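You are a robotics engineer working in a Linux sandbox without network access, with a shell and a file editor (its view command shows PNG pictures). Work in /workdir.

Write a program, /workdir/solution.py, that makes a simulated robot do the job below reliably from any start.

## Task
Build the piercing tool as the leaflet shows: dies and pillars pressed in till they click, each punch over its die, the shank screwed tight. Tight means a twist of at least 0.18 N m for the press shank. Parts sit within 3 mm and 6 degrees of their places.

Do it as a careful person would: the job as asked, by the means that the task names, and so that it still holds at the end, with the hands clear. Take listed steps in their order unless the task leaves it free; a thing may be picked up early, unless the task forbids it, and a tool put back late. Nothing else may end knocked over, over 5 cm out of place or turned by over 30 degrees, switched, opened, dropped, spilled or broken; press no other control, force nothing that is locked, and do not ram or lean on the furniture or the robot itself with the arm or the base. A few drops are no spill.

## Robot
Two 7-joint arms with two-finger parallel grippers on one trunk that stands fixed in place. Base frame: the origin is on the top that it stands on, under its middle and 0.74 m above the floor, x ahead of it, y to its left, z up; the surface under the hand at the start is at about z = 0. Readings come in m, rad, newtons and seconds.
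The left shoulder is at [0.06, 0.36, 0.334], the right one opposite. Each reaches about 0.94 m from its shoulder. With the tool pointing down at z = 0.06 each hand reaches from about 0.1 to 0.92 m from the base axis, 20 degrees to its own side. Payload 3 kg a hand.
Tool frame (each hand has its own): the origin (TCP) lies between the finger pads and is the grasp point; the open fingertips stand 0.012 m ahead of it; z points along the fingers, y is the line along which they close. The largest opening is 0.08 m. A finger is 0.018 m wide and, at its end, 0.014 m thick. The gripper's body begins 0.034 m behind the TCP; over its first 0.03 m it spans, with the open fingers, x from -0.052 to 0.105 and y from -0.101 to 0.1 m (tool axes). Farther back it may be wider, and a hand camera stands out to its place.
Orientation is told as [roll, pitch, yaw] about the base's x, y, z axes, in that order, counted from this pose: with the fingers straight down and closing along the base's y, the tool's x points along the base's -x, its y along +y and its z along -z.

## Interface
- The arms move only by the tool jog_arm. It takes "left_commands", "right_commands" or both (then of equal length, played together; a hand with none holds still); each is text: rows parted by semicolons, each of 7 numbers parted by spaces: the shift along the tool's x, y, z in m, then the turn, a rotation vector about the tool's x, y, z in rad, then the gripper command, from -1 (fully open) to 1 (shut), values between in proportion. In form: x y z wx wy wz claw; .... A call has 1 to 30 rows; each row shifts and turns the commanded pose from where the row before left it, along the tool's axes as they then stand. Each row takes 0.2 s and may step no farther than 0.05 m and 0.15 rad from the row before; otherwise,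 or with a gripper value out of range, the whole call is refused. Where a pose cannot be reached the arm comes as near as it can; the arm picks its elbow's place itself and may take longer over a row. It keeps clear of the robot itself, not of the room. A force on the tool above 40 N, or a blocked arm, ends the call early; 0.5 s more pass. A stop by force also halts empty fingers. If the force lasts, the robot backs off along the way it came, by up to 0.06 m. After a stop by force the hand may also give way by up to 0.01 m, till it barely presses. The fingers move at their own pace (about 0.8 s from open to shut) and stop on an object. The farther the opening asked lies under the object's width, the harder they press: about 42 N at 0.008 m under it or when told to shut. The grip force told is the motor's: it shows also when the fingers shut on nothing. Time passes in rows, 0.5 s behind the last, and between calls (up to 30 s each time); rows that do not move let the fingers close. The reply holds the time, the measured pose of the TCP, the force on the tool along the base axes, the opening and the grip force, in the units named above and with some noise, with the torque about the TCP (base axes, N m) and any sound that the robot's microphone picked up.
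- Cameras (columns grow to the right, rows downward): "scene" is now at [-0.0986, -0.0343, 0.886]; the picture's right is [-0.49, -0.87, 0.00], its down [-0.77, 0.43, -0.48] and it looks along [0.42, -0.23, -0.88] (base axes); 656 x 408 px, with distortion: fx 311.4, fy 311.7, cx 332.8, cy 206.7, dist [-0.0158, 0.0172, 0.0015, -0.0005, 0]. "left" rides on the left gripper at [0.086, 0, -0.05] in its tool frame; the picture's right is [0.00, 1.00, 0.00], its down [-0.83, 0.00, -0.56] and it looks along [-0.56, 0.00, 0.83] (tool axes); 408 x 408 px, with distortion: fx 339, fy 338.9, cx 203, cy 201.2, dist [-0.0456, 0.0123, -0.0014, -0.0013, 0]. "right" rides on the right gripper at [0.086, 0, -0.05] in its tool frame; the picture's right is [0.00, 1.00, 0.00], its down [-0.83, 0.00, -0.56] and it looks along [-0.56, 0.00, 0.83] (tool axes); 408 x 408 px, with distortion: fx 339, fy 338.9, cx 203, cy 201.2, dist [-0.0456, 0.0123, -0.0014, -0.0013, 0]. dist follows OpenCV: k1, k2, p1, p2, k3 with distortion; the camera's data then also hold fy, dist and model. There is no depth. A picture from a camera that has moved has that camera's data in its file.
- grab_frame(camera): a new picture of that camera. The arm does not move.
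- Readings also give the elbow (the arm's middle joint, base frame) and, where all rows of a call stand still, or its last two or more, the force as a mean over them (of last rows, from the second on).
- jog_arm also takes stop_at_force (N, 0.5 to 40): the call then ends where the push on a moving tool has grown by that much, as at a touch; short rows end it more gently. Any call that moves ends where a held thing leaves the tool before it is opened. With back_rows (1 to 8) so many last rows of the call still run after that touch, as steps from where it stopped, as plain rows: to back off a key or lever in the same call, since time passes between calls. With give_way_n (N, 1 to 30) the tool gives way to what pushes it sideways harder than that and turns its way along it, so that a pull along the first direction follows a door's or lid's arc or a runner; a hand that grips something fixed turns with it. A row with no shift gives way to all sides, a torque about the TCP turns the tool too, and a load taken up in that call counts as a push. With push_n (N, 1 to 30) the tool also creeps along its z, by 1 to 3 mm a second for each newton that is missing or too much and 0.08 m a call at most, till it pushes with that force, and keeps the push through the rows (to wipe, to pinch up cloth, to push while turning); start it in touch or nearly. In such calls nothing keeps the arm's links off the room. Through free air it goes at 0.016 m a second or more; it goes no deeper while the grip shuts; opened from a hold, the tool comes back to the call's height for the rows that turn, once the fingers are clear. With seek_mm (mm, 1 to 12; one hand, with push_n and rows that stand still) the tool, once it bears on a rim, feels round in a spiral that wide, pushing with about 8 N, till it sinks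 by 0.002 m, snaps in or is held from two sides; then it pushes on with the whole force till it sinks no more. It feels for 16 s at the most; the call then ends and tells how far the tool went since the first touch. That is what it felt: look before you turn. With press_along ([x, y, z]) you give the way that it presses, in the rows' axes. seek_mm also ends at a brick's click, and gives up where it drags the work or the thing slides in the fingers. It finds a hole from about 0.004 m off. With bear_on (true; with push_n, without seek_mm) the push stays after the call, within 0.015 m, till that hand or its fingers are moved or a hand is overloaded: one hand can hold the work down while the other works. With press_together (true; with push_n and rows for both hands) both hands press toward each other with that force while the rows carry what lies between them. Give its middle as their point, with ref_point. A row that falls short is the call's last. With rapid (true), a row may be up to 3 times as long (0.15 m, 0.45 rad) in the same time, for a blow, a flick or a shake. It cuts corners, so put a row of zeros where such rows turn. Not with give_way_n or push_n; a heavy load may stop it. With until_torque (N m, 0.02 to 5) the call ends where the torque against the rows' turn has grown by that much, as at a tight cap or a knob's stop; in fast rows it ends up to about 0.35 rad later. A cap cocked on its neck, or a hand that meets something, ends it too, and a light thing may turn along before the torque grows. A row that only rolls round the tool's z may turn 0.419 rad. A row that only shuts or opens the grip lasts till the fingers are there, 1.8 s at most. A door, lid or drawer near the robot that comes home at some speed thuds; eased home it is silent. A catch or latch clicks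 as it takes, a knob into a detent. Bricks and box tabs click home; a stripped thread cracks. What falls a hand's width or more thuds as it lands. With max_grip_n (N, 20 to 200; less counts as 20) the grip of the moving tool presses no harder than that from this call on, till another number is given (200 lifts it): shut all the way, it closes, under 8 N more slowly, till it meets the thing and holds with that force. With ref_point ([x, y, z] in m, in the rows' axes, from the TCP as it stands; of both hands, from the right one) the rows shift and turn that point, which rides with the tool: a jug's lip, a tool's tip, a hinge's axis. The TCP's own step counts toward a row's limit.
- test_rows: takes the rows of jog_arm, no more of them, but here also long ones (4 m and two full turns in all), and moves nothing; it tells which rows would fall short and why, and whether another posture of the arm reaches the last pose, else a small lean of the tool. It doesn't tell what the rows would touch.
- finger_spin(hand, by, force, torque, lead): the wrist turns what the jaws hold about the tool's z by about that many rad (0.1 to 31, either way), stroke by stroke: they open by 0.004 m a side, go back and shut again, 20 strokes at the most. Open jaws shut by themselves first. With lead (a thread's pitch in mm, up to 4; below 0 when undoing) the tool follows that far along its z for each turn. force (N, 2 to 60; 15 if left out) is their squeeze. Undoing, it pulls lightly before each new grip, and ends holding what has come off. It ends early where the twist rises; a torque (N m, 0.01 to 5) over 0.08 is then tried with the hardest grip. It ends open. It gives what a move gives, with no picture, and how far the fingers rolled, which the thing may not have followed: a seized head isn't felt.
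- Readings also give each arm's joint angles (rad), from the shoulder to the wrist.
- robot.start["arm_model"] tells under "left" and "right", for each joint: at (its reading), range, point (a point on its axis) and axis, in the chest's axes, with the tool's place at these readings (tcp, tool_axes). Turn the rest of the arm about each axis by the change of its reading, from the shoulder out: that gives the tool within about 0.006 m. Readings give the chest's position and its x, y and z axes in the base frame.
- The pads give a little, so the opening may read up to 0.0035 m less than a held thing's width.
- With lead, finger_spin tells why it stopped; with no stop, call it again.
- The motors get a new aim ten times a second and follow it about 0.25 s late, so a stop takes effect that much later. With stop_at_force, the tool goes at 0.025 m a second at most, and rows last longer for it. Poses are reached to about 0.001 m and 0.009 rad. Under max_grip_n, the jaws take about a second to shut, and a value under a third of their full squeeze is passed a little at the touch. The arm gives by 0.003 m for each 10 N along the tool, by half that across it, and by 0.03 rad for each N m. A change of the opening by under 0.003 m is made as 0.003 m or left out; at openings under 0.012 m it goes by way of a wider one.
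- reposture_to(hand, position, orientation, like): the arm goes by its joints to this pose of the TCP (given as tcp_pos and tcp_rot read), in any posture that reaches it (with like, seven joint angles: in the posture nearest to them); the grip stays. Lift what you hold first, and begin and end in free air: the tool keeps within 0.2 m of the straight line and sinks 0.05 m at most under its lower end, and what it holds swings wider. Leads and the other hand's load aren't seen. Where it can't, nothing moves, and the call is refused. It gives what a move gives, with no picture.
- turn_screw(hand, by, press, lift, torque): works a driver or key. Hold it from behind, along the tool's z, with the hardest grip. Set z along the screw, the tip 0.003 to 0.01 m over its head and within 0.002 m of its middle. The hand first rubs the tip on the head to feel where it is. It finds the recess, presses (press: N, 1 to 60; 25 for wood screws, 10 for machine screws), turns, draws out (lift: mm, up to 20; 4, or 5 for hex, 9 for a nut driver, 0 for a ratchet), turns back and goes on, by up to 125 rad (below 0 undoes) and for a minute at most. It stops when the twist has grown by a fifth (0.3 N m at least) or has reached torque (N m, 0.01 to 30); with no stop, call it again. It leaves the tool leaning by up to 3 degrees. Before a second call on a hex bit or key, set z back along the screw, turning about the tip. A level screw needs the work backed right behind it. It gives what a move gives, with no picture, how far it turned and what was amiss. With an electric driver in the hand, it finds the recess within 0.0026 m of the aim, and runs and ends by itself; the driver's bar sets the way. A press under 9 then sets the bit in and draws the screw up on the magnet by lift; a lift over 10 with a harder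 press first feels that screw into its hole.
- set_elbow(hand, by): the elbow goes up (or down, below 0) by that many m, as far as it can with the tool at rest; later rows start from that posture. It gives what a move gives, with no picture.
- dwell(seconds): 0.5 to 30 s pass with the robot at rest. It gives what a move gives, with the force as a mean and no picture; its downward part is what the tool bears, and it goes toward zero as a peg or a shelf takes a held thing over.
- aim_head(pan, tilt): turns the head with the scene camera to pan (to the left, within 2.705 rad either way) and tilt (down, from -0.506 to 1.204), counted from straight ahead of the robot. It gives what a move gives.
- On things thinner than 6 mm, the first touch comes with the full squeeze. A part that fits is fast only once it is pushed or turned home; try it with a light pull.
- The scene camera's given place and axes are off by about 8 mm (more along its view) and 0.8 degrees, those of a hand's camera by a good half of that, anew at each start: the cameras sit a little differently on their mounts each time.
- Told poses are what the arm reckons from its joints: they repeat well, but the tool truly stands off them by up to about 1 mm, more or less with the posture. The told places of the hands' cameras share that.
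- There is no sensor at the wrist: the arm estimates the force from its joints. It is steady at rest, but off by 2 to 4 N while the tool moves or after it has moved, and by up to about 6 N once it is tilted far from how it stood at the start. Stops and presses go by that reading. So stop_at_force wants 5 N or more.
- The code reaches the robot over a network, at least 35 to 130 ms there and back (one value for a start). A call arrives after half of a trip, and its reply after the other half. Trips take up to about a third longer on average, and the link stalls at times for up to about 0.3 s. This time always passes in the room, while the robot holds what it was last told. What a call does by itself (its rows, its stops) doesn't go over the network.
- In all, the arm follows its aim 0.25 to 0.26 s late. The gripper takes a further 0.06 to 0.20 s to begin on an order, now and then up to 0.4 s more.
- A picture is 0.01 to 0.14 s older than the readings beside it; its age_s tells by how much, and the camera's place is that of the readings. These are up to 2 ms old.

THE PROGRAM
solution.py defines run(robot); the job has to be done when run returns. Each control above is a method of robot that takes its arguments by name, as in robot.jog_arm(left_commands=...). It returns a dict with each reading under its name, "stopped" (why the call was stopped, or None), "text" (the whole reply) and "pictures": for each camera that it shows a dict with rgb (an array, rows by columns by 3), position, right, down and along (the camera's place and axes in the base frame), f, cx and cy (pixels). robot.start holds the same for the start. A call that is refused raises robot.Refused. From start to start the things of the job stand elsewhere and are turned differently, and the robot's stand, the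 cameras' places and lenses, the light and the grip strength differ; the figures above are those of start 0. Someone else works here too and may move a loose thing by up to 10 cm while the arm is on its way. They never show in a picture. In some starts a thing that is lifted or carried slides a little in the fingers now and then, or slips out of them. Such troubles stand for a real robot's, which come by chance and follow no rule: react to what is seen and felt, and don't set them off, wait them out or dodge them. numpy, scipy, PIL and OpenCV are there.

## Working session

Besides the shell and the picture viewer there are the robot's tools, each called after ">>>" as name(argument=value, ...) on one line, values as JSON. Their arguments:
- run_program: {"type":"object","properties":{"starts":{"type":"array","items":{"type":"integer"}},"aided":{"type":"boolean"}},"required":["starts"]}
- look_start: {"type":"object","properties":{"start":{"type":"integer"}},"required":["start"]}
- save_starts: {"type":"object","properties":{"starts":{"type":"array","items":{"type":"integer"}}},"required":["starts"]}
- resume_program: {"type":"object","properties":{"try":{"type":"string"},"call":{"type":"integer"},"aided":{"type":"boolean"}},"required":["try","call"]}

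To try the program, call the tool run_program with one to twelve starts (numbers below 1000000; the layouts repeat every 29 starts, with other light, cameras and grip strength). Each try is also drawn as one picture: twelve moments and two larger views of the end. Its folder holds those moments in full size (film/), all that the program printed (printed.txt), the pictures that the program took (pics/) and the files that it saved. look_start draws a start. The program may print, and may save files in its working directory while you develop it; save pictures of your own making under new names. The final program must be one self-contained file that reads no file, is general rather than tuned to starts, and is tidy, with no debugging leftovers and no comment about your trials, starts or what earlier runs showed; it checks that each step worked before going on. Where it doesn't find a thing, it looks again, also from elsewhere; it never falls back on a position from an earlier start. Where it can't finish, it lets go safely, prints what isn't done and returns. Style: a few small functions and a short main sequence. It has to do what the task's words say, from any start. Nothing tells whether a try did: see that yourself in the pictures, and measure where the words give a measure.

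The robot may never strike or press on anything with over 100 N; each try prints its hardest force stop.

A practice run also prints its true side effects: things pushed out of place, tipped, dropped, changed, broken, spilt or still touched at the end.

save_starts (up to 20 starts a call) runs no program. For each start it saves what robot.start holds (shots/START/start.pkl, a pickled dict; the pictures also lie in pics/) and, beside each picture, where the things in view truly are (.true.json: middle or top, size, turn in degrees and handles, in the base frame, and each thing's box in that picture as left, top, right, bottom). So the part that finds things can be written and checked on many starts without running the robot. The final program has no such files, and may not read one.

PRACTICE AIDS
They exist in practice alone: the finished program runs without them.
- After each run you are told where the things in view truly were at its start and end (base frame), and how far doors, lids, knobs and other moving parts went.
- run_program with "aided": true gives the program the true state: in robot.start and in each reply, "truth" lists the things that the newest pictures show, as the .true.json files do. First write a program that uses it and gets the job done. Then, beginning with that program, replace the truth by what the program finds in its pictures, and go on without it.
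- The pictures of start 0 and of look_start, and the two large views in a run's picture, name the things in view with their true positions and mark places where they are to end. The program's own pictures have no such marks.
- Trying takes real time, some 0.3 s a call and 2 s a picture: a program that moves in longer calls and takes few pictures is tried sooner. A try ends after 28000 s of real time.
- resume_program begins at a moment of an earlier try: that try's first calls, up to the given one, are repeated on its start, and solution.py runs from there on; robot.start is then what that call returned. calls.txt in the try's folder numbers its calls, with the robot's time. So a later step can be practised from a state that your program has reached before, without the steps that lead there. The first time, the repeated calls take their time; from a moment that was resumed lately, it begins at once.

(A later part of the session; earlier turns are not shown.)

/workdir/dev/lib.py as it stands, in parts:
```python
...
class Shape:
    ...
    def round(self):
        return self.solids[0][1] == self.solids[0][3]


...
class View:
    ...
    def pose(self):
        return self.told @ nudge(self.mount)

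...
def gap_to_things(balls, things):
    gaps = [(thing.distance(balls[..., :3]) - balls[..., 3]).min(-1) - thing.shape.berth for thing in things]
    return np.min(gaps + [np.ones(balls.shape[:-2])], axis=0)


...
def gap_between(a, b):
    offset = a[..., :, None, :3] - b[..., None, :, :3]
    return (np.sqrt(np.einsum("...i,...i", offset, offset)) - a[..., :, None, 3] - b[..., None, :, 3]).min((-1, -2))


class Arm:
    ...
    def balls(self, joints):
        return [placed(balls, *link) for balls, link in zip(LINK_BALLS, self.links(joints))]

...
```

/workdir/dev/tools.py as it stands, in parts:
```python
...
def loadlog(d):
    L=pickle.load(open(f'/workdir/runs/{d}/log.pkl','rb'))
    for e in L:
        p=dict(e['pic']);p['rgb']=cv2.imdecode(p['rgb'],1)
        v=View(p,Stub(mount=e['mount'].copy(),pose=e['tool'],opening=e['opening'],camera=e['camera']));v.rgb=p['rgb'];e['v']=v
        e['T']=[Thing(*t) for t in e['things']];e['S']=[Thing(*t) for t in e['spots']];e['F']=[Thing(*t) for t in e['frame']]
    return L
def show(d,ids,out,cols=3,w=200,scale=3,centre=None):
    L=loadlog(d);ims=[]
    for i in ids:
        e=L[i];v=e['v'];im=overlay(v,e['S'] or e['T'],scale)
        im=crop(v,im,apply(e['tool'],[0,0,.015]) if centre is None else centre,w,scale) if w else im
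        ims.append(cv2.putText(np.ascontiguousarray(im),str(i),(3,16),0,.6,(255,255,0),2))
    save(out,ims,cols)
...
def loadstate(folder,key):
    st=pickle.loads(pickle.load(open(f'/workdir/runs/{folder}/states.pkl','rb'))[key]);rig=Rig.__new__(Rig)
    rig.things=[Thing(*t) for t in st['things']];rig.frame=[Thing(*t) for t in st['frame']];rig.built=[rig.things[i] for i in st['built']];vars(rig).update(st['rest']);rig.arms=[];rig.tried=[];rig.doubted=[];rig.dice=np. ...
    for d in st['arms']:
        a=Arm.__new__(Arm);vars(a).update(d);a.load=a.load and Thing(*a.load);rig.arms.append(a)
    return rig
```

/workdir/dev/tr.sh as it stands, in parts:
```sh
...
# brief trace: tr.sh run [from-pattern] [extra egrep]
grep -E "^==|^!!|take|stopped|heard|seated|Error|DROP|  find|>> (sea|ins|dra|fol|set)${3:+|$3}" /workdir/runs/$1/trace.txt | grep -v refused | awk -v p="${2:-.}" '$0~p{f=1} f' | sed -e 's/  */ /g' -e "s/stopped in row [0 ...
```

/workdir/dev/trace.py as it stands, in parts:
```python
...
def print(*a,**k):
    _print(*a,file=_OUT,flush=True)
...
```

```bash
cd /workdir; awk '/== punch plate/{f=1} f' runs/031_start47/trace.txt | head -32 | cut -c1-160; cat dev/paths.py; cat dev/fake.py
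```

```text
== punch plate 0 call 461 cpu118
  take right punch plate [ -5.3 192.5   0. ] slant 0.00 cost 4.9+2.5
    #462 jog r t881 [405.6 150.7 182.6] F [ 1.6 -0.3  2. ] w21.9 sl1.03 
    #463 rep l t884 [-128.9  848.8  520.6] F [-0.4 -0.6  0.6] w48.0 sl0.94 
    #464 rep l t886 [250.2 848.3 521.3] F [ 0.1 -2.3  0.4] w48.0 sl1.16 
!! #464 there is no way for the right arm
punch plate: there is no way for the right arm
  take right punch plate [ -5.3 192.5   0. ] slant -0.25 cost 5.6+2.5
!! #464 there is no way for the right arm
punch plate: there is no way for the right arm
  take right punch plate [ -5.3 192.5   0. ] slant -0.50 cost 4.4+4.2
    #465 rep r t913 [311.6 157.7 153.6] F [-0.4  0.5  2.9] w21.9 sl0.78 
    #466 rep r t915 [ 87.8 197.8 148.8] F [0.6 1.1 1.6] w21.9 sl0.52 
    #467 rep r t917 [ -5.4 192.9 154.9] F [-0.2 -0.2  0.7] w21.9 sl0.18 
   spot v70 punch plate 0.69 [-1.5 -0.2  0.   0.   0.  -0.2]
    #470 jog r t920 [ -6.6 192.5  62.5] F [ 0.8 -0.7  1.2] w21.9 sl0.47 
   spot v71 punch plate 0.64 [ 0.1  0.2  0.   0.   0.  -0.2]
    #473 jog r t924 [ -6.9 192.6  33.3] F [ 0.6 -0.6  1. ] w21.9 sl0.53 
    #474 jog r t925 [ -6.9 192.6  33.3] F [ 0.4 -1.1  1.9] w7.2 sl0.53 
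    #475 jog r t926 [ -7.3 192.8  57. ] F [ 0.6  0.  -0.1] w7.2 foot [ -7.3 192.8  23.7] sl0.49 
    #476 jog r t929 [ -7.1 192.2 154.8] F [ 1.6  1.7 -2.8] w7.2 foot [ -7.1 192.1 121.5] sl0.15 
!! #476 there is no way for the right arm
punch plate: there is no way for the right arm
  >> set_down #476
!! #476 there is no way for the right arm
punch plate: there is no way for the right arm
  >> set_down #476
!! #476 there is no way for the right arm
punch plate: there is no way for the right arm
  >> set_down #476
!! #476 there is no way for the right arm
punch plate: there is no way for the right arm
"offline: heights and detours of the carry paths"
from plan_all import *
R=[]
for s in sys.argv[1:]:
    rig=world(int(s));t0=time.time();out=[];tp=0
    for step in STEPS:
        parts=rig.loose(step.kind);seat=place_for(rig,step,step.seat)
        if not parts: part=Thing(step.kind,seat);rig.things.append(part)
        for _ in range(3 if parts else 0):
            c,final=plan_step(rig,step,parts);part=c.part or parts[0]
            if c.part is None: out.append('X');break
            arm=c.take.arm;o=rig.other(arm);o.joints=o.parked(c.put.tool[:3,3]);arm.joints=c.take.posture;arm.opening=GRIPS[part.kind][0]*MM
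            rig.things.remove(part);arm.load=Thing(part.kind,inv(c.grip));Q=[arm.joints];rig.swing=lambda arm,j:Q.append(j);t1=time.time()
            try: rig.travel(arm,c.put.posture)
            except Trouble: out.append('NOWAY %s %s %s %s %s %s'%(step.kind,arm.name,final,c.take.posture.round(2),c.put.posture.round(2),part.place))
            tp+=time.time()-t1
            P=np.array([(pose_of(*arm.links(q)[-1])@arm.load.pose)[:3,3] for a,b in zip(Q,Q[1:]) for q in np.linspace(a,b,8)] or [[0,0,0]])*1e3
            a,b=P[0,:2],P[-1,:2];d=b-a;t=np.clip((P[:,:2]-a)@d/max(d@d,1),0,1);R.append((P[:,2].max(),np.linalg.norm(P[:,:2]-a-t[:,None]*d,axis=1).max(),P[:,2].min()))
            if R[-1][0]>220 or R[-1][1]>130: out.append('%s %s h%.0f a%.0f'%(step.kind,arm.name[0],*R[-1][:2]))
            arm.joints=c.put.posture;arm.load=None;part.pose=c.goal;rig.things.append(part)
            if final: break
        part.pose=seat;rig.built.append(part)
    print(s,out,'%.0fs path %.1fs'%(time.time()-t0,tp),flush=True)
R=np.array(R);print(len(R),'height',np.percentile(R[:,0],[25,50,75,90,97]).round(),'aside',np.percentile(R[:,1],[25,50,75,90,97]).round(),'low',R[:,2].min().round())
from tools import *
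class Fake:
    class Refused(Exception): pass
    def __init__(s,n):
        s.start=pickle.load(open(f'/workdir/shots/{n}/start.pkl','rb'));s.st=dict(s.start);s.n=0
    def reposture_to(s,hand,position,orientation,like):
        s.st.update({hand+'_tcp_pos':position,hand+'_tcp_rot':orientation,hand+'_joint angles':like});s.n+=1;return s.st
    def dwell(s,seconds): return s.st
    def grab_frame(s,camera): return s.start
```

```bash
cd /workdir; awk '/== stripper/{f=1} f' runs/031_start25/trace.txt | head -130 | sed -e 's/  */ /g' -e "s/stopped in row [0-9]* ([a-z]* hand): //" | cut -c1-170
```

```text
== stripper 0 call 356 cpu104
 take right stripper [ 369.4 -311.9 0. ] slant 0.75 cost 2.2+12.7
 #357 jog r t722 [ 309. -482.9 170.4] F [-0.8 1.9 0.2] w53.7 sl0.29 
 #358 rep r t725 [ 330.2 -446.1 265. ] F [-2. 0.4 -1.3] w53.7 sl0.33 
 #359 rep r t728 [ 369.4 -311.6 139.1] F [0.2 0.3 1.5] w53.7 sl0.39 
 spot v50 stripper 0.62 [ 0.6 0.4 0. 0. 0. -8.8]
 #362 jog r t732 [ 369.7 -311.6 35.8] F [-1. 2.4 -0.3] w53.7 sl0.44 
 spot v51 stripper 0.62 [-0.1 0.2 0. 0. 0. 2.8]
 #365 jog r t735 [ 369.8 -310.6 18.6] F [-1. 1.5 0.1] w53.7 sl0.47 
 #366 jog r t736 [ 369.9 -310.7 18.7] F [-1.1 1.4 0.2] w39.9 sl0.47 
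 #367 jog r t737 [ 369.2 -311.1 42.1] F [-1.9 2.4 -3.8] w39.9 foot [ 369.5 -311.5 23.4] sl0.44 
 #368 jog r t740 [ 369.1 -310.6 138.7] F [ 0. 0.6 -2.7] w39.9 foot [ 369.4 -311. 120. ] sl0.38 
 >> set_down #368
 #369 rep r t741 [ 410. -426.9 155.2] F [-1.4 1.6 -4.7] w39.9 foot [ 411.8 -427.4 136.6] sl0.57 
 #370 rep r t742 [ 399.4 -520.7 138.8] F [-0.4 2.2 -2.8] w39.9 foot [ 399.8 -521.1 120.1] sl0.75 
 spot v52 stripper 0.63 [-0.2 -0.1 -0.4 0.8 -2.8 1.8]
 spot v52 stripper 0.63 [-0.1 -0.1 -0.5 0.9 -5.8 1.9]
 spot v52 stripper 0.63 [-0.1 -0.1 -0.5 0.7 -7.9 1.8]
 spot v52 stripper 0.62 [ 0. -0.1 -0.6 0.7 -9.8 2. ]
 #373 jog r t749 [ 400.2 -519.6 34.2] F [-1.3 1.2 -2.6] w39.9 foot [ 400.6 -519.9 15.5] sl0.79 
 #374 jog r t754 [ 399.8 -520.1 18.7] F [ 0.1 1.6 -2. ] w39.9 foot [ 400.2 -520.4 0. ] sl0.80 {'stopped': 'force'}
 #375 jog r t755 [ 400.7 -520.4 18.9] F [0.3 0.3 1.2] w47.7 sl0.80 
 #376 jog r t757 [ 400.1 -520.3 38.1] F [-2.1 1. 1. ] w47.7 sl0.79 
 #377 jog r t759 [ 400.1 -520.2 146.2] F [-1.4 1.6 1.2] w47.7 sl0.76 
 take right stripper [ 400.4 -520.4 -0.2] slant -0.00 cost 1.2+9.1
 #378 jog r t767 [ 400.1 -520.2 145.8] F [-1.3 1.7 1.1] w53.7 sl0.76 
 #379 rep r t771 [ 574.5 -528. 242.5] F [ 0.3 2.7 -1.3] w53.7 sl0.96 
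 #380 rep r t773 [ 505.7 -536.9 170.6] F [ 1. 2.2 -1.3] w53.7 sl0.64 
 #381 rep r t774 [ 400. -520.3 138.7] F [-0.3 1.9 -1.5] w53.7 sl0.34 
 spot v53 stripper 0.61 [ 0.5 -0.2 0. 0. 0. -3. ]
 #384 jog r t779 [ 400.2 -520.3 36. ] F [0.6 1.9 1. ] w53.7 sl0.42 
 spot v54 stripper 0.55 [-0.2 0.2 0. 0. 0. 1.8]
 #387 jog r t782 [ 400.2 -520.5 13.8] F [-0.5 2.6 0.7] w53.7 sl0.45 
 #388 jog r t784 [ 400.1 -520.4 13.8] F [-1.4 3.4 0.5] w39.9 sl0.45 
 #389 jog r t785 [ 400.4 -520. 37.9] F [-1.5 3.2 -5.6] w39.9 foot [ 400.7 -520.2 23.9] sl0.42 
 #390 jog r t788 [ 400. -520. 139.] F [-0.1 3.1 -4.8] w39.9 foot [ 400.3 -520.3 125. ] sl0.33 
 #391 rep r t791 [ 510.5 -548.4 180.1] F [-1.8 1.9 -6.4] w39.9 foot [ 517.1 -549.8 167.8] sl0.49 
!! #391 reposture_to was refused: it found no way there; nothing moved
 #392 rep r t793 [ 465.9 -512. 159.5] F [ 0.3 4.2 -4.9] w39.9 foot [ 472.4 -514. 147.3] sl0.43 
 #393 rep r t794 [ 388.5 -442.1 161.5] F [ 0.8 2.9 -6.2] w39.9 foot [ 392.7 -443.4 148.2] sl0.26 
!! #393 reposture_to was refused: it found no way there; nothing moved
 #394 jog r t801 [ 249.3 -392.1 139.6] F [-1.6 1.9 -4.2] w39.9 foot [ 249.1 -392.3 125.6] sl0.07 
 #395 jog r t802 [ 244.2 -389.8 139. ] F [-1.2 1.3 -3.3] w39.9 foot [ 243.9 -390. 125. ] sl0.09 
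 spot v55 stripper 0.71 [-0.5 -0.1 0.5 -0.6 4. 1.5]
 spot v55 stripper 0.71 [-0.5 -0.1 0.6 -0.6 4. 1.5]
 spot v55 stripper 0.71 [-0.5 -0.1 0.6 -0.6 4.1 1.5]
 spot v55 stripper 0.71 [-0.5 -0.1 0.6 -0.4 4.1 1.5]
 spot v55 shoe 0.61 [-0.1 0.4 0.1 0. 0. 3.4]
 #398 jog r t807 [ 245. -388.8 115.8] F [-0.4 1.7 -3.8] w39.9 foot [ 244.7 -389. 101.8] sl0.08 
 #399 jog r t813 [ 244.7 -389. 111.7] F [-0.1 2.5 -4. ] w39.9 foot [ 244.4 -389.2 97.7] sl0.05 
 #400 jog r t816 [ 244.7 -389. 111.7] F [-0.2 2.5 -4. ] w39.9 foot [ 244.4 -389.2 97.7] sl0.05 
 #401 jog r t817 [ 244.7 -389. 111.7] F [-0.1 2.4 -4. ] w39.9 foot [ 244.4 -389.2 97.7] sl0.05 
 #402 jog r t818 [ 245.1 -389.1 112.1] F [ 1.3 2.9 -3.5] w39.9 foot [ 244.8 -389.3 98.1] sl0.05 
 #403 jog r t819 [ 245.1 -389.1 112.1] F [ 1.1 2.8 -3.4] w39.9 foot [ 244.8 -389.3 98.1] sl0.05 
 #404 jog r t820 [ 245.1 -389.1 112.1] F [ 1.3 2.9 -3.4] w39.9 foot [ 244.8 -389.3 98.1] sl0.05 
 #405 jog r t826 [ 244.7 -389. 111.9] F [ 0.3 3.7 -4.8] w39.9 foot [ 244.4 -389.2 97.9] sl0.05 
 #406 jog r t828 [ 244.7 -389. 111.9] F [ 0.2 3.6 -4.8] w39.9 foot [ 244.4 -389.2 97.9] sl0.05 
 #407 jog r t829 [ 244.7 -389. 111.9] F [ 0.2 3.8 -4.7] w39.9 foot [ 244.4 -389.2 97.9] sl0.05 
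 #408 jog r t830 [ 245.1 -389.2 111.5] F [-2.3 2.3 -3.8] w39.9 foot [ 244.8 -389.4 97.5] sl0.04 
 #409 jog r t831 [ 244.7 -389. 111.8] F [-1.2 2.4 -4.5] w39.9 foot [ 244.4 -389.2 97.8] sl0.05 
 #410 jog r t832 [ 244.7 -389.1 111.8] F [-1.2 2.4 -4.4] w39.9 foot [ 244.4 -389.3 97.8] sl0.05 
 #411 jog r t838 [ 244.8 -389.1 111.8] F [-1.1 2.3 -4.4] w39.9 foot [ 244.5 -389.3 97.8] sl0.05 
 #412 jog r t840 [ 244.8 -389.1 111.8] F [-1. 2.3 -4.4] w39.9 foot [ 244.5 -389.3 97.8] sl0.05 
 #413 jog r t841 [ 244.8 -389.1 111.8] F [-0.9 2.2 -4.3] w39.9 foot [ 244.5 -389.3 97.8] sl0.05 
 #414 jog r t842 [ 244.8 -388.5 111.9] F [-1.5 0.8 -4.7] w39.9 foot [ 244.5 -388.7 97.9] sl0.04 
 #415 jog r t843 [ 244.3 -388.5 111. ] F [-1.6 1.6 -3.9] w39.9 foot [ 244. -388.7 97. ] sl0.04 
 #416 jog r t844 [ 245.1 -388.8 111.2] F [-0.1 2. -4.5] w39.9 foot [ 244.8 -389. 97.2] sl0.04 
 #417 jog r t850 [ 245.1 -388.8 111.2] F [-0.3 2. -4.5] w39.9 foot [ 244.8 -389. 97.2] sl0.04 
 #418 jog r t852 [ 245.1 -388.8 111.2] F [-0.2 2.1 -4.3] w39.9 foot [ 244.8 -389. 97.2] sl0.04 
 #419 jog r t853 [ 245.1 -388.8 111.2] F [-0.1 2.2 -4.4] w39.9 foot [ 244.8 -389. 97.2] sl0.04 
 #420 jog r t854 [ 244.8 -388.7 111.6] F [ 0. 3.1 -4.9] w39.9 foot [ 244.5 -388.9 97.6] sl0.04 
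 #421 jog r t855 [ 244.8 -388.7 111.6] F [ 0. 3. -4.8] w39.9 foot [ 244.5 -388.9 97.6] sl0.04 
 #422 jog r t856 [ 244.8 -388.7 111.6] F [ 0.1 3.1 -4.8] w39.9 foot [ 244.5 -388.9 97.6] sl0.04 
 #423 jog r t858 [ 245.3 -389. 132.3] F [ 0.6 1.1 -3.4] w39.9 foot [ 245. -389.2 118.3] sl0.12 
 spot v56 stripper 0.72 [-0.5 -0.1 0.5 -0.2 2.2 1.1]
 spot v56 stripper 0.72 [-0.5 -0.1 0.6 -0.1 2.1 1.1]
 spot v56 stripper 0.72 [-0.5 -0.1 0.6 -0.4 2.1 1.2]
 spot v56 stripper 0.72 [-0.5 -0.1 0.6 -0.1 2.1 1.1]
 spot v56 shoe 0.60 [ 0.1 -0.1 -0.3 0. 0. -0.6]
 #426 jog r t861 [ 244.8 -389.7 132.3] F [ 0.5 2.6 -5.4] w39.9 foot [ 244.5 -389.9 118.3] sl0.12 
 spot v57 stripper 0.72 [-0.5 -0.1 0.5 -0.2 2.7 1.2]
 spot v57 stripper 0.72 [-0.5 -0.1 0.6 -0.1 2.6 1.1]
 spot v57 stripper 0.72 [-0.5 -0.1 0.6 -0. 2.5 1.1]
 spot v57 stripper 0.72 [-0.5 -0.1 0.6 -0.2 2.6 1.2]
 spot v57 shoe 0.62 [-0. 0.1 -0.3 0. 0. 1.2]
 #429 jog r t865 [ 244.8 -389.8 132.3] F [ 0.5 2.5 -5.3] w39.9 foot [ 244.5 -390. 118.3] sl0.12 
 spot v58 stripper 0.72 [-0.5 -0.1 0.5 -0.1 2.5 1.1]
 spot v58 stripper 0.72 [-0.5 -0.1 0.6 -0.1 2.5 1.1]
 spot v58 stripper 0.72 [-0.5 -0.1 0.6 -0.2 2.5 1. ]
 spot v58 stripper 0.72 [-0.5 -0.1 0.6 -0.1 2.5 1.1]
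 spot v58 shoe 0.61 [-0. 0.1 -0.3 0. 0. -1.6]
 #432 jog r t868 [ 244.8 -389.8 132.3] F [ 0.6 2.6 -5.4] w39.9 foot [ 244.5 -390. 118.3] sl0.12 
 spot v59 stripper 0.72 [-0.5 -0.1 0.5 -0.2 2.7 1.1]
 spot v59 stripper 0.72 [-0.5 -0.1 0.6 -0.3 2.6 1. ]
 spot v59 stripper 0.72 [-0.5 -0.1 0.6 -0.1 2.6 1. ]
 spot v59 stripper 0.72 [-0.5 -0.1 0.6 -0.1 2.5 1. ]
 spot v59 shoe 0.61 [-0. -0. -0.3 0. -0. 0.3]
 #435 jog r t872 [ 244.8 -389.8 132.3] F [ 0.6 2.5 -5.2] w39.9 foot [ 244.5 -390. 118.3] sl0.12 
 #436 jog r t874 [ 245.1 -389.9 117.6] F [-0.9 2. -2.9] w39.9 foot [ 244.8 -390.1 103.6] sl0.16 
 #437 jog r t880 [ 244.7 -389.5 111.2] F [-2.1 2.6 -4.4] w39.9 foot [ 244.3 -389.7 97.2] sl0.00 
 #438 jog r t883 [ 244.7 -389.5 111.2] F [-2.1 2.6 -4.3] w39.9 foot [ 244.3 -389.7 97.2] sl0.00 
 #439 jog r t884 [ 244.7 -389.5 111.2] F [-2.2 2.6 -4.2] w39.9 foot [ 244.3 -389.7 97.2] sl0.00 
 #440 jog r t885 [ 244.4 -389.5 111.5] F [-2.4 1.3 -3.4] w39.9 foot [ 244. -389.7 97.5] sl0.01 
 #441 jog r t886 [ 245. -389.6 111.8] F [-1.9 1.5 -3.4] w39.9 foot [ 244.6 -389.8 97.8] sl0.01 
 #442 jog r t887 [ 244.7 -389.7 111.5] F [-1.2 1.5 -3.6] w39.9 foot [ 244.3 -389.9 97.5] sl0.00 
 #443 jog r t893 [ 244.7 -389.7 111.5] F [-1.3 1.5 -3.5] w39.9 foot [ 244.3 -389.9 97.5] sl0.00 
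 #444 jog r t895 [ 244.7 -389.7 111.5] F [-1.2 1.6 -3.5] w39.9 foot [ 244.3 -389.9 97.5] sl0.00 
 #445 jog r t896 [ 244.7 -389.7 111.5] F [-1.2 1.5 -3.6] w39.9 foot [ 244.3 -389.9 97.5] sl0.00 
 #446 jog r t897 [ 244.4 -389.7 111.8] F [-0.5 1.2 -4.4] w39.9 foot [ 244. -389.9 97.8] sl0.01 
 #447 jog r t898 [ 244.4 -389.7 111.8] F [-0.2 1.3 -4.4] w39.9 foot [ 244. -389.9 97.8] sl0.01 
 #448 jog r t898 [ 244.4 -389.7 111.8] F [-0.2 1.3 -4.4] w39.9 foot [ 244. -389.9 97.8] sl0.01 
 #449 jog r t900 [ 245. -389.2 132.5] F [ 0.5 2.3 -4.4] w39.9 foot [ 244.6 -389.4 118.5] sl0.13 
 spot v60 stripper 0.72 [-0.5 -0.1 0.6 -0.2 3.2 1. ]
 spot v60 stripper 0.71 [-0.5 -0.1 0.6 -0.2 3.2 1.1]
 spot v60 stripper 0.71 [-0.5 -0.1 0.6 -0.2 3.2 1. ]
 spot v60 stripper 0.71 [-0.5 -0.1 0.6 -0.2 3.2 1.1]
 spot v60 shoe 0.62 [ 0.1 -0.2 0. 0. 0. -0.4]
 #452 jog r t904 [ 245.5 -389.5 132.5] F [-0.2 1.3 -4.8] w39.9 foot [ 245. -389.7 118.5] sl0.12 
 spot v61 stripper 0.71 [-0.5 -0.1 0.5 -0.1 4.5 1.1]
 spot v61 stripper 0.71 [-0.5 -0.1 0.6 0. 4.6 1.1]
 spot v61 stripper 0.71 [-0.5 -0.1 0.6 -0.1 4.6 1.1]
 spot v61 stripper 0.71 [-0.5 -0.1 0.6 -0.1 4.6 1.1]
 spot v61 shoe 0.62 [-0. 0.1 0.1 0. 0. -1.4]
 #455 jog r t908 [ 245.3 -389.4 132.5] F [-0.2 1.3 -4.9] w39.9 foot [ 244.8 -389.6 118.5] sl0.12 
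 spot v62 stripper 0.71 [-0.5 -0.1 0.6 0.1 4.5 1.1]
 spot v62 stripper 0.71 [-0.5 -0.1 0.6 0.2 4.6 1.1]
 spot v62 stripper 0.71 [-0.5 -0.1 0.6 0.2 4.6 1.1]
 spot v62 stripper 0.71 [-0.5 -0.1 0.6 0.2 4.7 1.1]
 spot v62 shoe 0.63 [ 0. 0. 0.1 0. 0. -0.1]
 #458 jog r t912 [ 245.3 -389.4 132.5] F [-0.1 1.3 -4.8] w39.9 foot [ 244.8 -389.6 118.5] sl0.12 
```

```bash
cd /workdir; grep -n -E "^==|^!!|take" runs/031_start25/trace.txt | grep -v refused | sed -n 10,30p | cut -c1-120; awk '/#1219 /{f=1} f' runs/031_start25/trace.txt | grep -v "spot" | awk '/== spring/{exit} {print}' | tail -42 | sed -e 's/  */ /g' -e "s/stopped in row [0-9]* ([a-z]* hand): //" | cut -c1-150
```

```text
232:  take left pillar [  36.7 -103.     5. ] slant -0.50 cost 3.5+6.9
301:== collar -52 call 275 cpu65
303:  take left collar [ 401.4 -427.5    0. ] slant 0.50 cost 1.7+1.6
336:== collar 52 call 303 cpu73
352:  take right collar [ 301. -543.    0.] slant 0.75 cost 2.0+6.5
388:== stripper 0 call 356 cpu104
389:  take right stripper [ 369.4 -311.9    0. ] slant 0.75 cost 2.2+12.7
412:  take right stripper [ 400.4 -520.4   -0.2] slant -0.00 cost 1.2+9.1
702:!! #591 the stripper won't go in
721:  take right stripper [ 440. -520.    0.] slant -0.00 cost 1.0+9.9
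806:!! #673 the right arm can't keep the stripper in line
822:  take right stripper [ 400. -520.    0.] slant 0.00 cost 1.1+14.1
841:!! #701 the right arm did not get through
848:!! #704 the stripper slipped out
855:  take right stripper [ 449.3 -544.5    0. ] slant 0.00 cost 0.5+14.0
945:!! #782 the right arm can't keep the stripper in line
962:  take right stripper [ 440. -520.   -0.] slant 0.00 cost 0.9+17.2
1223:!! #992 the stripper won't go in
1242:  take right stripper [ 480. -520.   -0.] slant 0.00 cost 0.6+18.0
1481:!! #1195 the stripper won't go in
1498:  take right stripper [ 480. -520.    0.] slant 0.00 cost 0.7+21.0
 #1294 jog r t2551 [ 243.9 -394.1 111.2] F [ 0.8 4.1 -2.3] w39.6 foot [ 243.8 -394.1 93.1] sl0.03 
 #1295 jog r t2552 [ 243.9 -394.1 111.2] F [ 0.9 4.2 -2.3] w39.6 foot [ 243.8 -394.1 93.1] sl0.03 
 #1296 jog r t2552 [ 244. -394. 111.6] F [ 1.1 1.9 -3.6] w39.6 foot [ 243.9 -394. 93.5] sl0.04 
 #1297 jog r t2553 [ 244. -394. 111.2] F [ 1. 3.3 -2.5] w39.6 foot [ 243.9 -394. 93.1] sl0.04 
 #1298 jog r t2554 [ 244. -394. 111.1] F [ 0.8 2.6 -2.9] w39.6 foot [ 243.9 -394.1 93. ] sl0.04 
 #1299 jog r t2561 [ 244. -394. 111.1] F [ 0.9 2.5 -2.9] w39.6 foot [ 243.9 -394.1 93. ] sl0.04 
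 #1300 jog r t2562 [ 244. -394. 111.1] F [ 0.8 2.5 -3. ] w39.6 foot [ 243.9 -394.1 93. ] sl0.04 
 #1301 jog r t2563 [ 244. -394. 111.1] F [ 0.9 2.5 -2.9] w39.6 foot [ 243.9 -394.1 93. ] sl0.04 
 #1302 jog r t2564 [ 243.9 -394. 111.3] F [ 1. 2.6 -4.3] w39.6 foot [ 243.9 -394. 93.2] sl0.05 
 #1303 jog r t2564 [ 243.9 -394. 111.5] F [ 0.3 2.5 -4.4] w39.6 foot [ 243.9 -394. 93.4] sl0.05 
 #1304 jog r t2565 [ 243.9 -394. 111.5] F [ 0.7 1.9 -3.3] w39.6 foot [ 243.9 -394. 93.4] sl0.05 
 #1305 jog r t2568 [ 244. -394.5 136.3] F [-1.9 2.2 -5.1] w39.6 foot [ 243.9 -394.5 118.2] sl0.09 
 #1308 jog r t2572 [ 245. -394. 138.6] F [ 0.4 2.9 -2.9] w39.6 foot [ 244.5 -394. 117.5] sl0.06 
 #1311 jog r t2578 [ 246.5 -393.3 124.2] F [ 0.6 3. -3.2] w39.6 foot [ 246.1 -393.3 103.1] sl0.11 
 #1312 jog r t2581 [ 246.1 -393. 115.7] F [-0.6 2.3 -3.3] w39.6 foot [ 245.6 -393. 94.6] sl0.14 {'stopped': 'force'}
 #1313 jog r t2582 [ 246.3 -393. 115.7] F [-6. -0.4 2.8] w39.6 foot [ 245.7 -393. 94.6] sl0.14 
 #1314 jog r t2582 [ 246. -393.1 115.4] F [-6.7 -1.5 4.1] w39.6 foot [ 245.6 -393.1 94.3] sl0.14 
 #1315 jog r t2583 [ 245.9 -393.1 114.9] F [-5.9 -1.9 4.7] w39.6 foot [ 245.3 -393.1 93.8] sl0.14 
 #1316 jog r t2584 [ 245.4 -393.3 113.5] F [-0.9 0.5 -3.8] w39.6 foot [ 244.8 -393.3 92.4] sl0.15 
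 #1317 jog r t2589 [ 245.6 -393.4 95.7] F [-2.3 2.4 -4.9] w39.6 foot [ 245. -393.4 74.6] sl0.18 {'stopped': 'force'}
 #1318 jog r t2590 [ 245.4 -393.3 93.9] F [-2. 1.3 -4.4] w39.6 foot [ 244.9 -393.3 72.8] sl0.18 
 #1319 jog r t2591 [ 245.4 -393.1 93.5] F [-2.2 1.5 -6.2] w39.6 foot [ 244.9 -393.1 72.4] sl0.18 
 #1320 jog r t2592 [ 245.5 -393.1 93.6] F [-1.8 0.2 -4.8] w39.6 foot [ 245. -393.1 72.5] sl0.18 
 #1321 jog r t2593 [ 245.5 -393.1 93.6] F [-1.9 0.4 -4.6] w39.6 foot [ 245. -393.1 72.5] sl0.18 
 #1322 jog r t2595 [ 245.6 -393. 87.1] F [-2.3 4.1 -1.2] w39.6 foot [ 245. -393. 66.] sl0.18 {'stopped': 'force'}
 #1323 jog r t2596 [ 245.4 -392.8 85.2] F [-4. 6.1 -0.6] w39.6 foot [ 244.9 -392.8 64.1] sl0.18 
 #1324 jog r t2597 [ 245.3 -392.8 85.2] F [-5.6 4. -3.8] w39.6 foot [ 244.8 -392.9 64.1] sl0.17 
 #1325 jog r t2598 [ 245.4 -392.8 84.9] F [-5.4 3.5 -3.9] w39.6 foot [ 244.9 -392.9 63.8] sl0.17 
 #1326 jog r t2599 [ 245.3 -392.7 85.3] F [-1.2 2.6 -2.6] w39.6 foot [ 244.9 -392.8 64.2] sl0.17 
 #1327 jog r t2601 [ 245.2 -392.9 81.4] F [-1.9 2.6 -2.2] w39.6 foot [ 244.7 -393. 60.3] sl0.17 
 #1328 jog r t2602 [ 246.4 -393.4 80.4] F [-1. 3. -0.4] w47.7 sl0.17 
 #1329 jog r t2603 [ 246.2 -393. 99.9] F [-0.1 3.4 -1.7] w47.7 sl0.18 
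 #1330 jog r t2605 [ 246.3 -393.2 145.2] F [0.7 2.5 0.9] w47.7 sl0.02 
 #1331 rep r t2608 [ 73.5 -949.3 429.9] F [-0.2 0.6 0. ] w47.7 sl0.76 
 #1332 rep r t2610 [-414.5 -584.3 520.6] F [-0.8 3.5 1.7] w47.7 sl0.31 
 #1333 rep l t2614 [ 31.3 934. 473.7] F [-0.1 1. 0.7] w34.5 sl1.11 {'OFF': ([-1.67, 0.04, 0.06, 1.66, -0.04, 1.43, -0.04], [-1.5, 0.03, -0.11, 1.67, -
 #1334 rep l t2616 [349.4 906.5 420.7] F [0.6 0.7 1.7] w34.5 sl1.09 
 #1335 rep l t2618 [676. 598.7 388.1] F [1.8 0.7 0.5] w34.5 sl1.06 
 #1336 rep l t2620 [720.6 125.8 355.8] F [0.7 0.5 1.2] w34.5 sl1.03 
 #1337 rep l t2622 [ 411.1 -304.7 252. ] F [1.8 2.2 0.5] w34.5 sl0.93 
 #1338 rep l t2624 [ 248.9 -342.7 163.9] F [ 2.1 1.5 -0.2] w34.5 sl0.98 
 seated -0.3
```

```bash
cd /workdir; cat > tmp/e1.py <<'E'
import sys; sys.path[:0]=['/workdir/dev']
from tools import *
L=loadlog('031_start25')
for i in (55,56,60,62):
    e=L[i];print(i,e['call'],[(k,(p[:3,3]*1e3).round(1),round(float(np.degrees(np.arctan2(p[1,0],p[0,0]))),2)) for k,p in e['spots'] if k in('stripper','shoe')][::4],(e['mount']*1e3).round(1))
    print('   ',[(t['name'],np.round(np.array(t['centre'])*1e3,1),t['yaw'],t['tilt']) for t in e['truth'] if any(w in t['name'] for w in('shoe','pillar','black')) and 'holder' not in t['name']])
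show('031_start25',[55,56],'tmp/a.png',2,0,2)
E
python3 tmp/e1.py
```

```text
55 397 [('stripper', array([ 243.4, -390.2,  124.4]), -151.49), ('shoe', array([ 244.3, -389.9,    0.1]), -150.96)] [-0.3  3.1 -0.6 -4.4 -0.8 -1.9]
    [('die shoe', array([ 244., -390.,   10.]), -151.0, 0), ('black stripper plate', array([ 243., -390.,  130.]), -151.0, 0), ('guide pillar', array([ 198., -416.,   51.]), 136.0, 0), ('guide pillar', array([ 289., -365.,   51.]), 90.0, 0)]
56 425 [('stripper', array([ 244.5, -389.3,  117.7]), -153.76), ('shoe', array([ 244.4, -390. ,   -0.3]), -151.0)] [-0.3  3.1 -0.6 -4.4 -0.8 -1.9]
    [('die shoe', array([ 244., -390.,   10.]), -151.0, 0), ('black stripper plate', array([ 244., -389.,  123.]), -153.0, 0), ('guide pillar', array([ 198., -416.,   51.]), 136.0, 0), ('guide pillar', array([ 289., -365.,   51.]), 90.0, 0)]
60 451 [('stripper', array([ 244.1, -389.6,  117.8]), -153.58), ('shoe', array([ 244.4, -390. ,    0. ]), -151.03)] [-0.3  3.1 -0.6 -4.4 -0.8 -1.9]
    [('die shoe', array([ 244., -390.,   10.]), -151.0, 0), ('black stripper plate', array([ 244., -390.,  123.]), -153.0, 0), ('guide pillar', array([ 198., -416.,   51.]), 136.0, 0), ('guide pillar', array([ 289., -365.,   51.]), 90.0, 0)]
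62 457 [('stripper', array([ 244.4, -389.7,  117.9]), -152.38), ('shoe', array([ 244.4, -389.9,    0.1]), -151.11)] [-0.3  3.1 -0.6 -4.4 -0.8 -1.9]
    [('die shoe', array([ 244., -390.,   10.]), -151.0, 0), ('black stripper plate', array([ 244., -390.,  123.]), -152.0, 0), ('guide pillar', array([ 198., -416.,   51.]), 136.0, 0), ('guide pillar', array([ 289., -365.,   51.]), 90.0, 0)]
```

```bash
cd /workdir; cat > tmp/e2.py <<'E'
import sys; sys.path[:0]=['/workdir/dev']
from tools import *
for key in ('T591','T673','T393'):
    rig=loadstate('031_start25',key);a=rig.arms[1]
    print(key,a.joints.round(2),(a.pose[:3,3]*1e3).round(1),a.pose[:3,0].round(2),rig.dbg_goal[1].round(2))
    b=a.balls(a.joints)
    print([[round(float(gap_between(b[i],b[j]))*1e3) for j in (0,1,2)] for i in (4,5,6)], round(float(gap_to_things(b[6],rig.frame))*1e3), [ (t.kind,round(float(gap_to_things(np.vstack(b[2:]),[t]))*1e3)) for t in rig.frame])
print(a.limits.T)
E
python3 tmp/e2.py; grep -n -E "#(399|400|437|438) " runs/031_start25/calls.txt | cut -c1-300 | head; sed -n '399,402p' runs/031_start25/calls.txt | cut -c1-400
```

```text
T591 [ 0.96 -0.23 -0.93  2.87  2.7  -0.45 -0.04] [ 244.4 -389.5  131.7] [ 0.89  0.46 -0.01] [ 1.05 -0.34 -0.98  2.9   2.54 -0.51  0.13]
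[[107, 90, 73], [16, 106, 166], [36, 114, 247]] 44 [('mast foot', 308), ('mast', 333), ('arm base', 573), ('flange', 600), ('arm base', 44), ('flange', 188), ('leaflet', 329), ('far side', 349)]
T673 [ 1.75  0.1  -2.06  2.86 -2.87 -0.36  2.09] [ 241.2 -396.6  112.2] [-0.89 -0.46  0.01] [ 1.78  0.33 -2.17  2.9  -2.56 -0.51  1.69]
[[95, 92, 73], [13, 107, 169], [42, 125, 256]] 19 [('mast foot', 313), ('mast', 285), ('arm base', 579), ('flange', 606), ('arm base', 19), ('flange', 157), ('leaflet', 368), ('far side', 389)]
T393 [ 1.04 -0.19 -1.06  2.67  2.35 -0.32  0.04] [ 388.5 -442.1  161.5] [0.76 0.62 0.21] [ 1.05 -0.34 -0.98  2.9   2.54 -0.51  0.13]
[[149, 117, 74], [86, 165, 206], [118, 206, 297]] 146 [('mast foot', 412), ('mast', 333), ('arm base', 656), ('flange', 689), ('arm base', 146), ('flange', 276), ('leaflet', 305), ('far side', 333)]
[[-2.8623 -1.7279 -2.8623  0.1047 -2.8623 -0.576  -3.6477]
 [ 2.8623  1.7279  2.8623  3.0369  2.8623  3.1241  2.0769]]
399 813.2 s jog_arm
400 816.3 s jog_arm
401 817.1 s jog_arm
402 818.0 s jog_arm
```

```bash
cd /workdir; awk '/== shank/{f=1} f' runs/031_start25/trace.txt | grep -v "spot" | grep -E "fin |>>|seated|take|stopped|sl0.0|sl-" | sed -e 's/  */ /g' -e "s/stopped in row [0-9]* ([a-z]* hand): //" | cut -c1-200
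```

```text
 take left shank [ 317.1 -177.2 0. ] slant 0.00 cost 0.1+2.9
 #1579 fin l t3131 [ 244.4 -393. 121. ] F [-3.2 -1.1 0.9] w24.6 foot [ 244.3 -393. 100.8] sl0.48 {'stopped': 'the arm was blocked (upper arm on the other arm)', 'the left forearm leant on something, u
 #1580 fin l t3132 [ 244.4 -393. 120.9] F [-4.5 -2.4 3. ] w24.6 foot [ 244.3 -393. 100.7] sl0.48 {'stopped': 'the arm was blocked', 'the right upper arm leant on something, up to 36 N': '', 'hardest p
 #1581 fin l t3133 [ 244.4 -393. 120.9] F [-5.7 -2.9 2.4] w24.6 foot [ 244.3 -393. 100.7] sl0.48 {'stopped': 'the arm was blocked', 'the right upper arm leant on something, up to 41 N': '', 'hardest p
 #1582 fin l t3134 [ 244.4 -393. 120.9] F [1.8 0.6 0.9] w24.6 foot [ 244.3 -393. 100.7] sl0.48 {'stopped': 'the arm was blocked', 'the left forearm leant on something, up to 40 N': '', 'hardest press 
 #1583 fin l t3138 [ 244.4 -393. 120.9] F [1.5 0.7 1. ] w24.6 foot [ 244.3 -393. 100.7] sl0.48 {'stopped': 'the arm has no room for the strokes', 'hardest press of base, trunk or arm so far': '43 N', 
 #1584 fin l t3142 [ 244.4 -393. 120.9] F [1.6 0.6 0.8] w24.6 foot [ 244.3 -393.1 100.7] sl0.48 {'stopped': 'the arm has no room for the strokes', 'hardest press of base, trunk or arm so far': '43 N',
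 #1585 fin l t3145 [ 244.4 -393. 120.9] F [1.5 0.5 0.9] w24.6 foot [ 244.3 -393.1 100.7] sl0.48 {'stopped': 'the arm has no room for the strokes', 'hardest press of base, trunk or arm so far': '43 N',
 #1586 fin l t3149 [ 244.4 -393. 120.9] F [1.6 0.6 0.8] w24.6 foot [ 244.3 -393.1 100.7] sl0.48 {'stopped': 'the arm has no room for the strokes', 'hardest press of base, trunk or arm so far': '43 N',
 #1587 fin l t3153 [ 244.4 -393. 120.9] F [1.5 0.4 0.9] w24.6 foot [ 244.3 -393.1 100.7] sl0.48 {'stopped': 'the arm has no room for the strokes', 'hardest press of base, trunk or arm so far': '43 N',
 #1588 fin l t3156 [ 244.4 -393. 120.9] F [1.5 0.7 1. ] w24.6 foot [ 244.3 -393.1 100.7] sl0.48 {'stopped': 'the arm has no room for the strokes', 'hardest press of base, trunk or arm so far': '43 N',
 #1589 fin l t3160 [ 244.4 -393. 120.9] F [1.5 0.6 1.1] w24.6 foot [ 244.3 -393.1 100.7] sl0.48 {'stopped': 'the arm has no room for the strokes', 'hardest press of base, trunk or arm so far': '43 N',
 #1590 fin l t3164 [ 244.4 -393. 120.9] F [1.4 0.6 0.9] w24.6 foot [ 244.3 -393.1 100.7] sl0.48 {'stopped': 'the arm has no room for the strokes', 'hardest press of base, trunk or arm so far': '43 N',
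 #1592 jog l t3166 [ 244.3 -393. 120.7] F [1.1 0.1 0.7] w32.7 sl0.48 {'stopped': 'the arm was blocked (arm near the other arm)', 'hardest press of base, trunk or arm so far': '43 N'}
 #1593 jog l t3168 [ 244. -393.4 138.2] F [ 0.3 0. -0.1] w32.7 sl0.47 {'stopped': 'the arm was blocked (arm near the other arm)', 'hardest press of base, trunk or arm so far': '43 N'}
 #1601 rep r t3188 [ 286.4 -422.1 240.3] F [-0.2 3.5 0.4] w16.2 sl0.03 {'hardest press of base, trunk or arm so far': '43 N'}
 seated 4.3
 >> screw_again #1603
 #1617 fin l t3280 [ 244.7 -393.5 121.4] F [0.8 2.3 0.5] w24.9 sl0.31 {'stopped': 'the arm has no room for the strokes', 'the right upper arm leant on something, up to 14 N': '', 'hardest press of bas
 #1618 fin l t3282 [ 244.7 -393.4 121.4] F [1.1 2.3 0.6] w24.9 sl0.31 {'stopped': 'the wrist has no room to roll', 'hardest press of base, trunk or arm so far': '43 N', 'fingers rolled': 0.0, 'strokes
 #1619 fin l t3284 [ 244.7 -393.4 121.4] F [1.2 2.1 0.6] w24.9 sl0.31 {'stopped': 'the wrist has no room to roll', 'hardest press of base, trunk or arm so far': '43 N', 'fingers rolled': 0.0, 'strokes
 #1620 fin l t3286 [ 244.7 -393.4 121.4] F [1.1 2. 0.9] w24.9 sl0.31 {'stopped': 'the wrist has no room to roll', 'hardest press of base, trunk or arm so far': '43 N', 'fingers rolled': 0.0, 'strokes'
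 #1621 fin l t3288 [ 244.7 -393.4 121.4] F [0.9 1.9 0.9] w24.9 sl0.31 {'stopped': 'the wrist has no room to roll', 'hardest press of base, trunk or arm so far': '43 N', 'fingers rolled': 0.0, 'strokes
 #1622 fin l t3290 [ 244.7 -393.4 121.4] F [1.1 1.9 0.7] w24.9 sl0.31 {'stopped': 'the wrist has no room to roll', 'hardest press of base, trunk or arm so far': '43 N', 'fingers rolled': 0.0, 'strokes
 #1623 fin l t3292 [ 244.7 -393.4 121.4] F [0.9 1.9 0.5] w24.9 sl0.31 {'stopped': 'the wrist has no room to roll', 'hardest press of base, trunk or arm so far': '43 N', 'fingers rolled': 0.0, 'strokes
 #1624 fin l t3295 [ 244.7 -393.4 121.4] F [1.2 1.9 0.8] w24.9 sl0.31 {'stopped': 'the wrist has no room to roll', 'hardest press of base, trunk or arm so far': '43 N', 'fingers rolled': 0.0, 'strokes
 #1625 fin l t3297 [ 244.7 -393.4 121.4] F [1.1 1.9 0.7] w24.9 sl0.31 {'stopped': 'the wrist has no room to roll', 'hardest press of base, trunk or arm so far': '43 N', 'fingers rolled': 0.0, 'strokes
 #1626 fin l t3299 [ 244.7 -393.4 121.4] F [1.2 1.9 0.4] w24.9 sl0.31 {'stopped': 'the wrist has no room to roll', 'hardest press of base, trunk or arm so far': '43 N', 'fingers rolled': 0.0, 'strokes
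 #1627 fin l t3301 [ 244.7 -393.4 121.4] F [1. 1.9 0.6] w24.9 sl0.31 {'stopped': 'the wrist has no room to roll', 'hardest press of base, trunk or arm so far': '43 N', 'fingers rolled': 0.0, 'strokes'
 #1628 fin l t3303 [ 244.7 -393.4 121.4] F [1.1 2. 0.6] w24.9 sl0.31 {'stopped': 'the wrist has no room to roll', 'hardest press of base, trunk or arm so far': '43 N', 'fingers rolled': 0.0, 'strokes'
 seated 2.9
 >> screw_again #1635
 #1640 fin l t3377 [ 244.2 -392.8 117. ] F [ 1.1 1.6 -0.2] w24.3 sl0.48 {'stopped': 'the arm has no room for the strokes', 'hardest press of base, trunk or arm so far': '43 N', 'fingers rolled': 6.126
 #1641 fin l t3379 [ 244.2 -392.8 117. ] F [ 1. 1.3 -0.2] w24.3 sl0.48 {'stopped': 'the wrist has no room to roll', 'hardest press of base, trunk or arm so far': '43 N', 'fingers rolled': 0.0, 'stroke
 #1642 fin l t3381 [ 244.2 -392.8 117. ] F [ 0.9 1.4 -0.1] w24.3 sl0.48 {'stopped': 'the wrist has no room to roll', 'hardest press of base, trunk or arm so far': '43 N', 'fingers rolled': 0.0, 'strok
 #1643 fin l t3383 [ 244.2 -392.8 117. ] F [0.9 1.3 0.3] w24.3 sl0.48 {'stopped': 'the wrist has no room to roll', 'hardest press of base, trunk or arm so far': '43 N', 'fingers rolled': 0.0, 'strokes
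 #1644 fin l t3385 [ 244.2 -392.8 117. ] F [1. 1.2 0.1] w24.3 sl0.48 {'stopped': 'the wrist has no room to roll', 'hardest press of base, trunk or arm so far': '43 N', 'fingers rolled': 0.0, 'strokes'
 #1645 fin l t3388 [ 244.2 -392.8 117. ] F [1.1 1.3 0.2] w24.3 sl0.48 {'stopped': 'the wrist has no room to roll', 'hardest press of base, trunk or arm so far': '43 N', 'fingers rolled': 0.0, 'strokes
 #1646 fin l t3390 [ 244.2 -392.8 117. ] F [1. 1.4 0.2] w24.3 sl0.48 {'stopped': 'the wrist has no room to roll', 'hardest press of base, trunk or arm so far': '43 N', 'fingers rolled': 0.0, 'strokes'
 #1647 fin l t3392 [ 244.2 -392.8 117. ] F [0.8 1.3 0.1] w24.3 sl0.48 {'stopped': 'the wrist has no room to roll', 'hardest press of base, trunk or arm so far': '43 N', 'fingers rolled': 0.0, 'strokes
 #1648 fin l t3394 [ 244.2 -392.8 117. ] F [1.1 1.5 0. ] w24.3 sl0.48 {'stopped': 'the wrist has no room to roll', 'hardest press of base, trunk or arm so far': '43 N', 'fingers rolled': 0.0, 'strokes
 #1649 fin l t3396 [ 244.2 -392.8 117. ] F [1.1 1.4 0. ] w24.3 sl0.48 {'stopped': 'the wrist has no room to roll', 'hardest press of base, trunk or arm so far': '43 N', 'fingers rolled': 0.0, 'strokes
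 #1650 fin l t3398 [ 244.2 -392.8 117. ] F [ 1. 1.5 -0.1] w24.3 sl0.48 {'stopped': 'the wrist has no room to roll', 'hardest press of base, trunk or arm so far': '43 N', 'fingers rolled': 0.0, 'stroke
 #1651 fin l t3400 [ 244.2 -392.8 117. ] F [0.9 1.5 0.1] w24.3 sl0.48 {'stopped': 'the wrist has no room to roll', 'hardest press of base, trunk or arm so far': '43 N', 'fingers rolled': 0.0, 'strokes
 #1659 rep r t3420 [ 267.4 -439.8 240.4] F [0.5 3.9 0.1] w16.2 sl0.03 {'hardest press of base, trunk or arm so far': '43 N'}
 seated 2.2
 >> screw_again #1661
 #1671 jog l t3453 [ 245. -392.2 145.8] F [2.5 0.6 0.5] w39.3 sl0.00 {'hardest press of base, trunk or arm so far': '43 N'}
 #1672 jog l t3455 [ 244.5 -392.2 119. ] F [1.3 1.5 1.6] w39.3 sl-0.00 {'hardest press of base, trunk or arm so far': '43 N'}
 #1673 fin l t3520 [ 244.5 -392.4 115.3] F [0.7 1.2 0.5] w38.7 sl0.05 {'the right upper arm leant on something, up to 14 N': '', 'hardest press of base, trunk or arm so far': '43 N', 'fingers rolled':
 #1674 fin l t3566 [ 244.7 -393.5 114.7] F [0.4 1. 0.7] w38.4 sl0.34 {'stopped': 'the twist at the wrist rose to the torque asked for', 'hardest press of base, trunk or arm so far': '43 N', 'fingers r
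 #1675 fin l t3586 [ 245.4 -393.2 114.3] F [0.5 0.9 0.7] w38.4 sl0.40 {'stopped': 'the twist at the wrist rose to the torque asked for', 'hardest press of base, trunk or arm so far': '43 N', 'fingers 
 #1684 rep r t3605 [ 287. -423. 239.9] F [0. 2.5 0.3] w16.2 sl0.04 {'hardest press of base, trunk or arm so far': '43 N'}
 seated -0.4
 >> withdraw #1686
```

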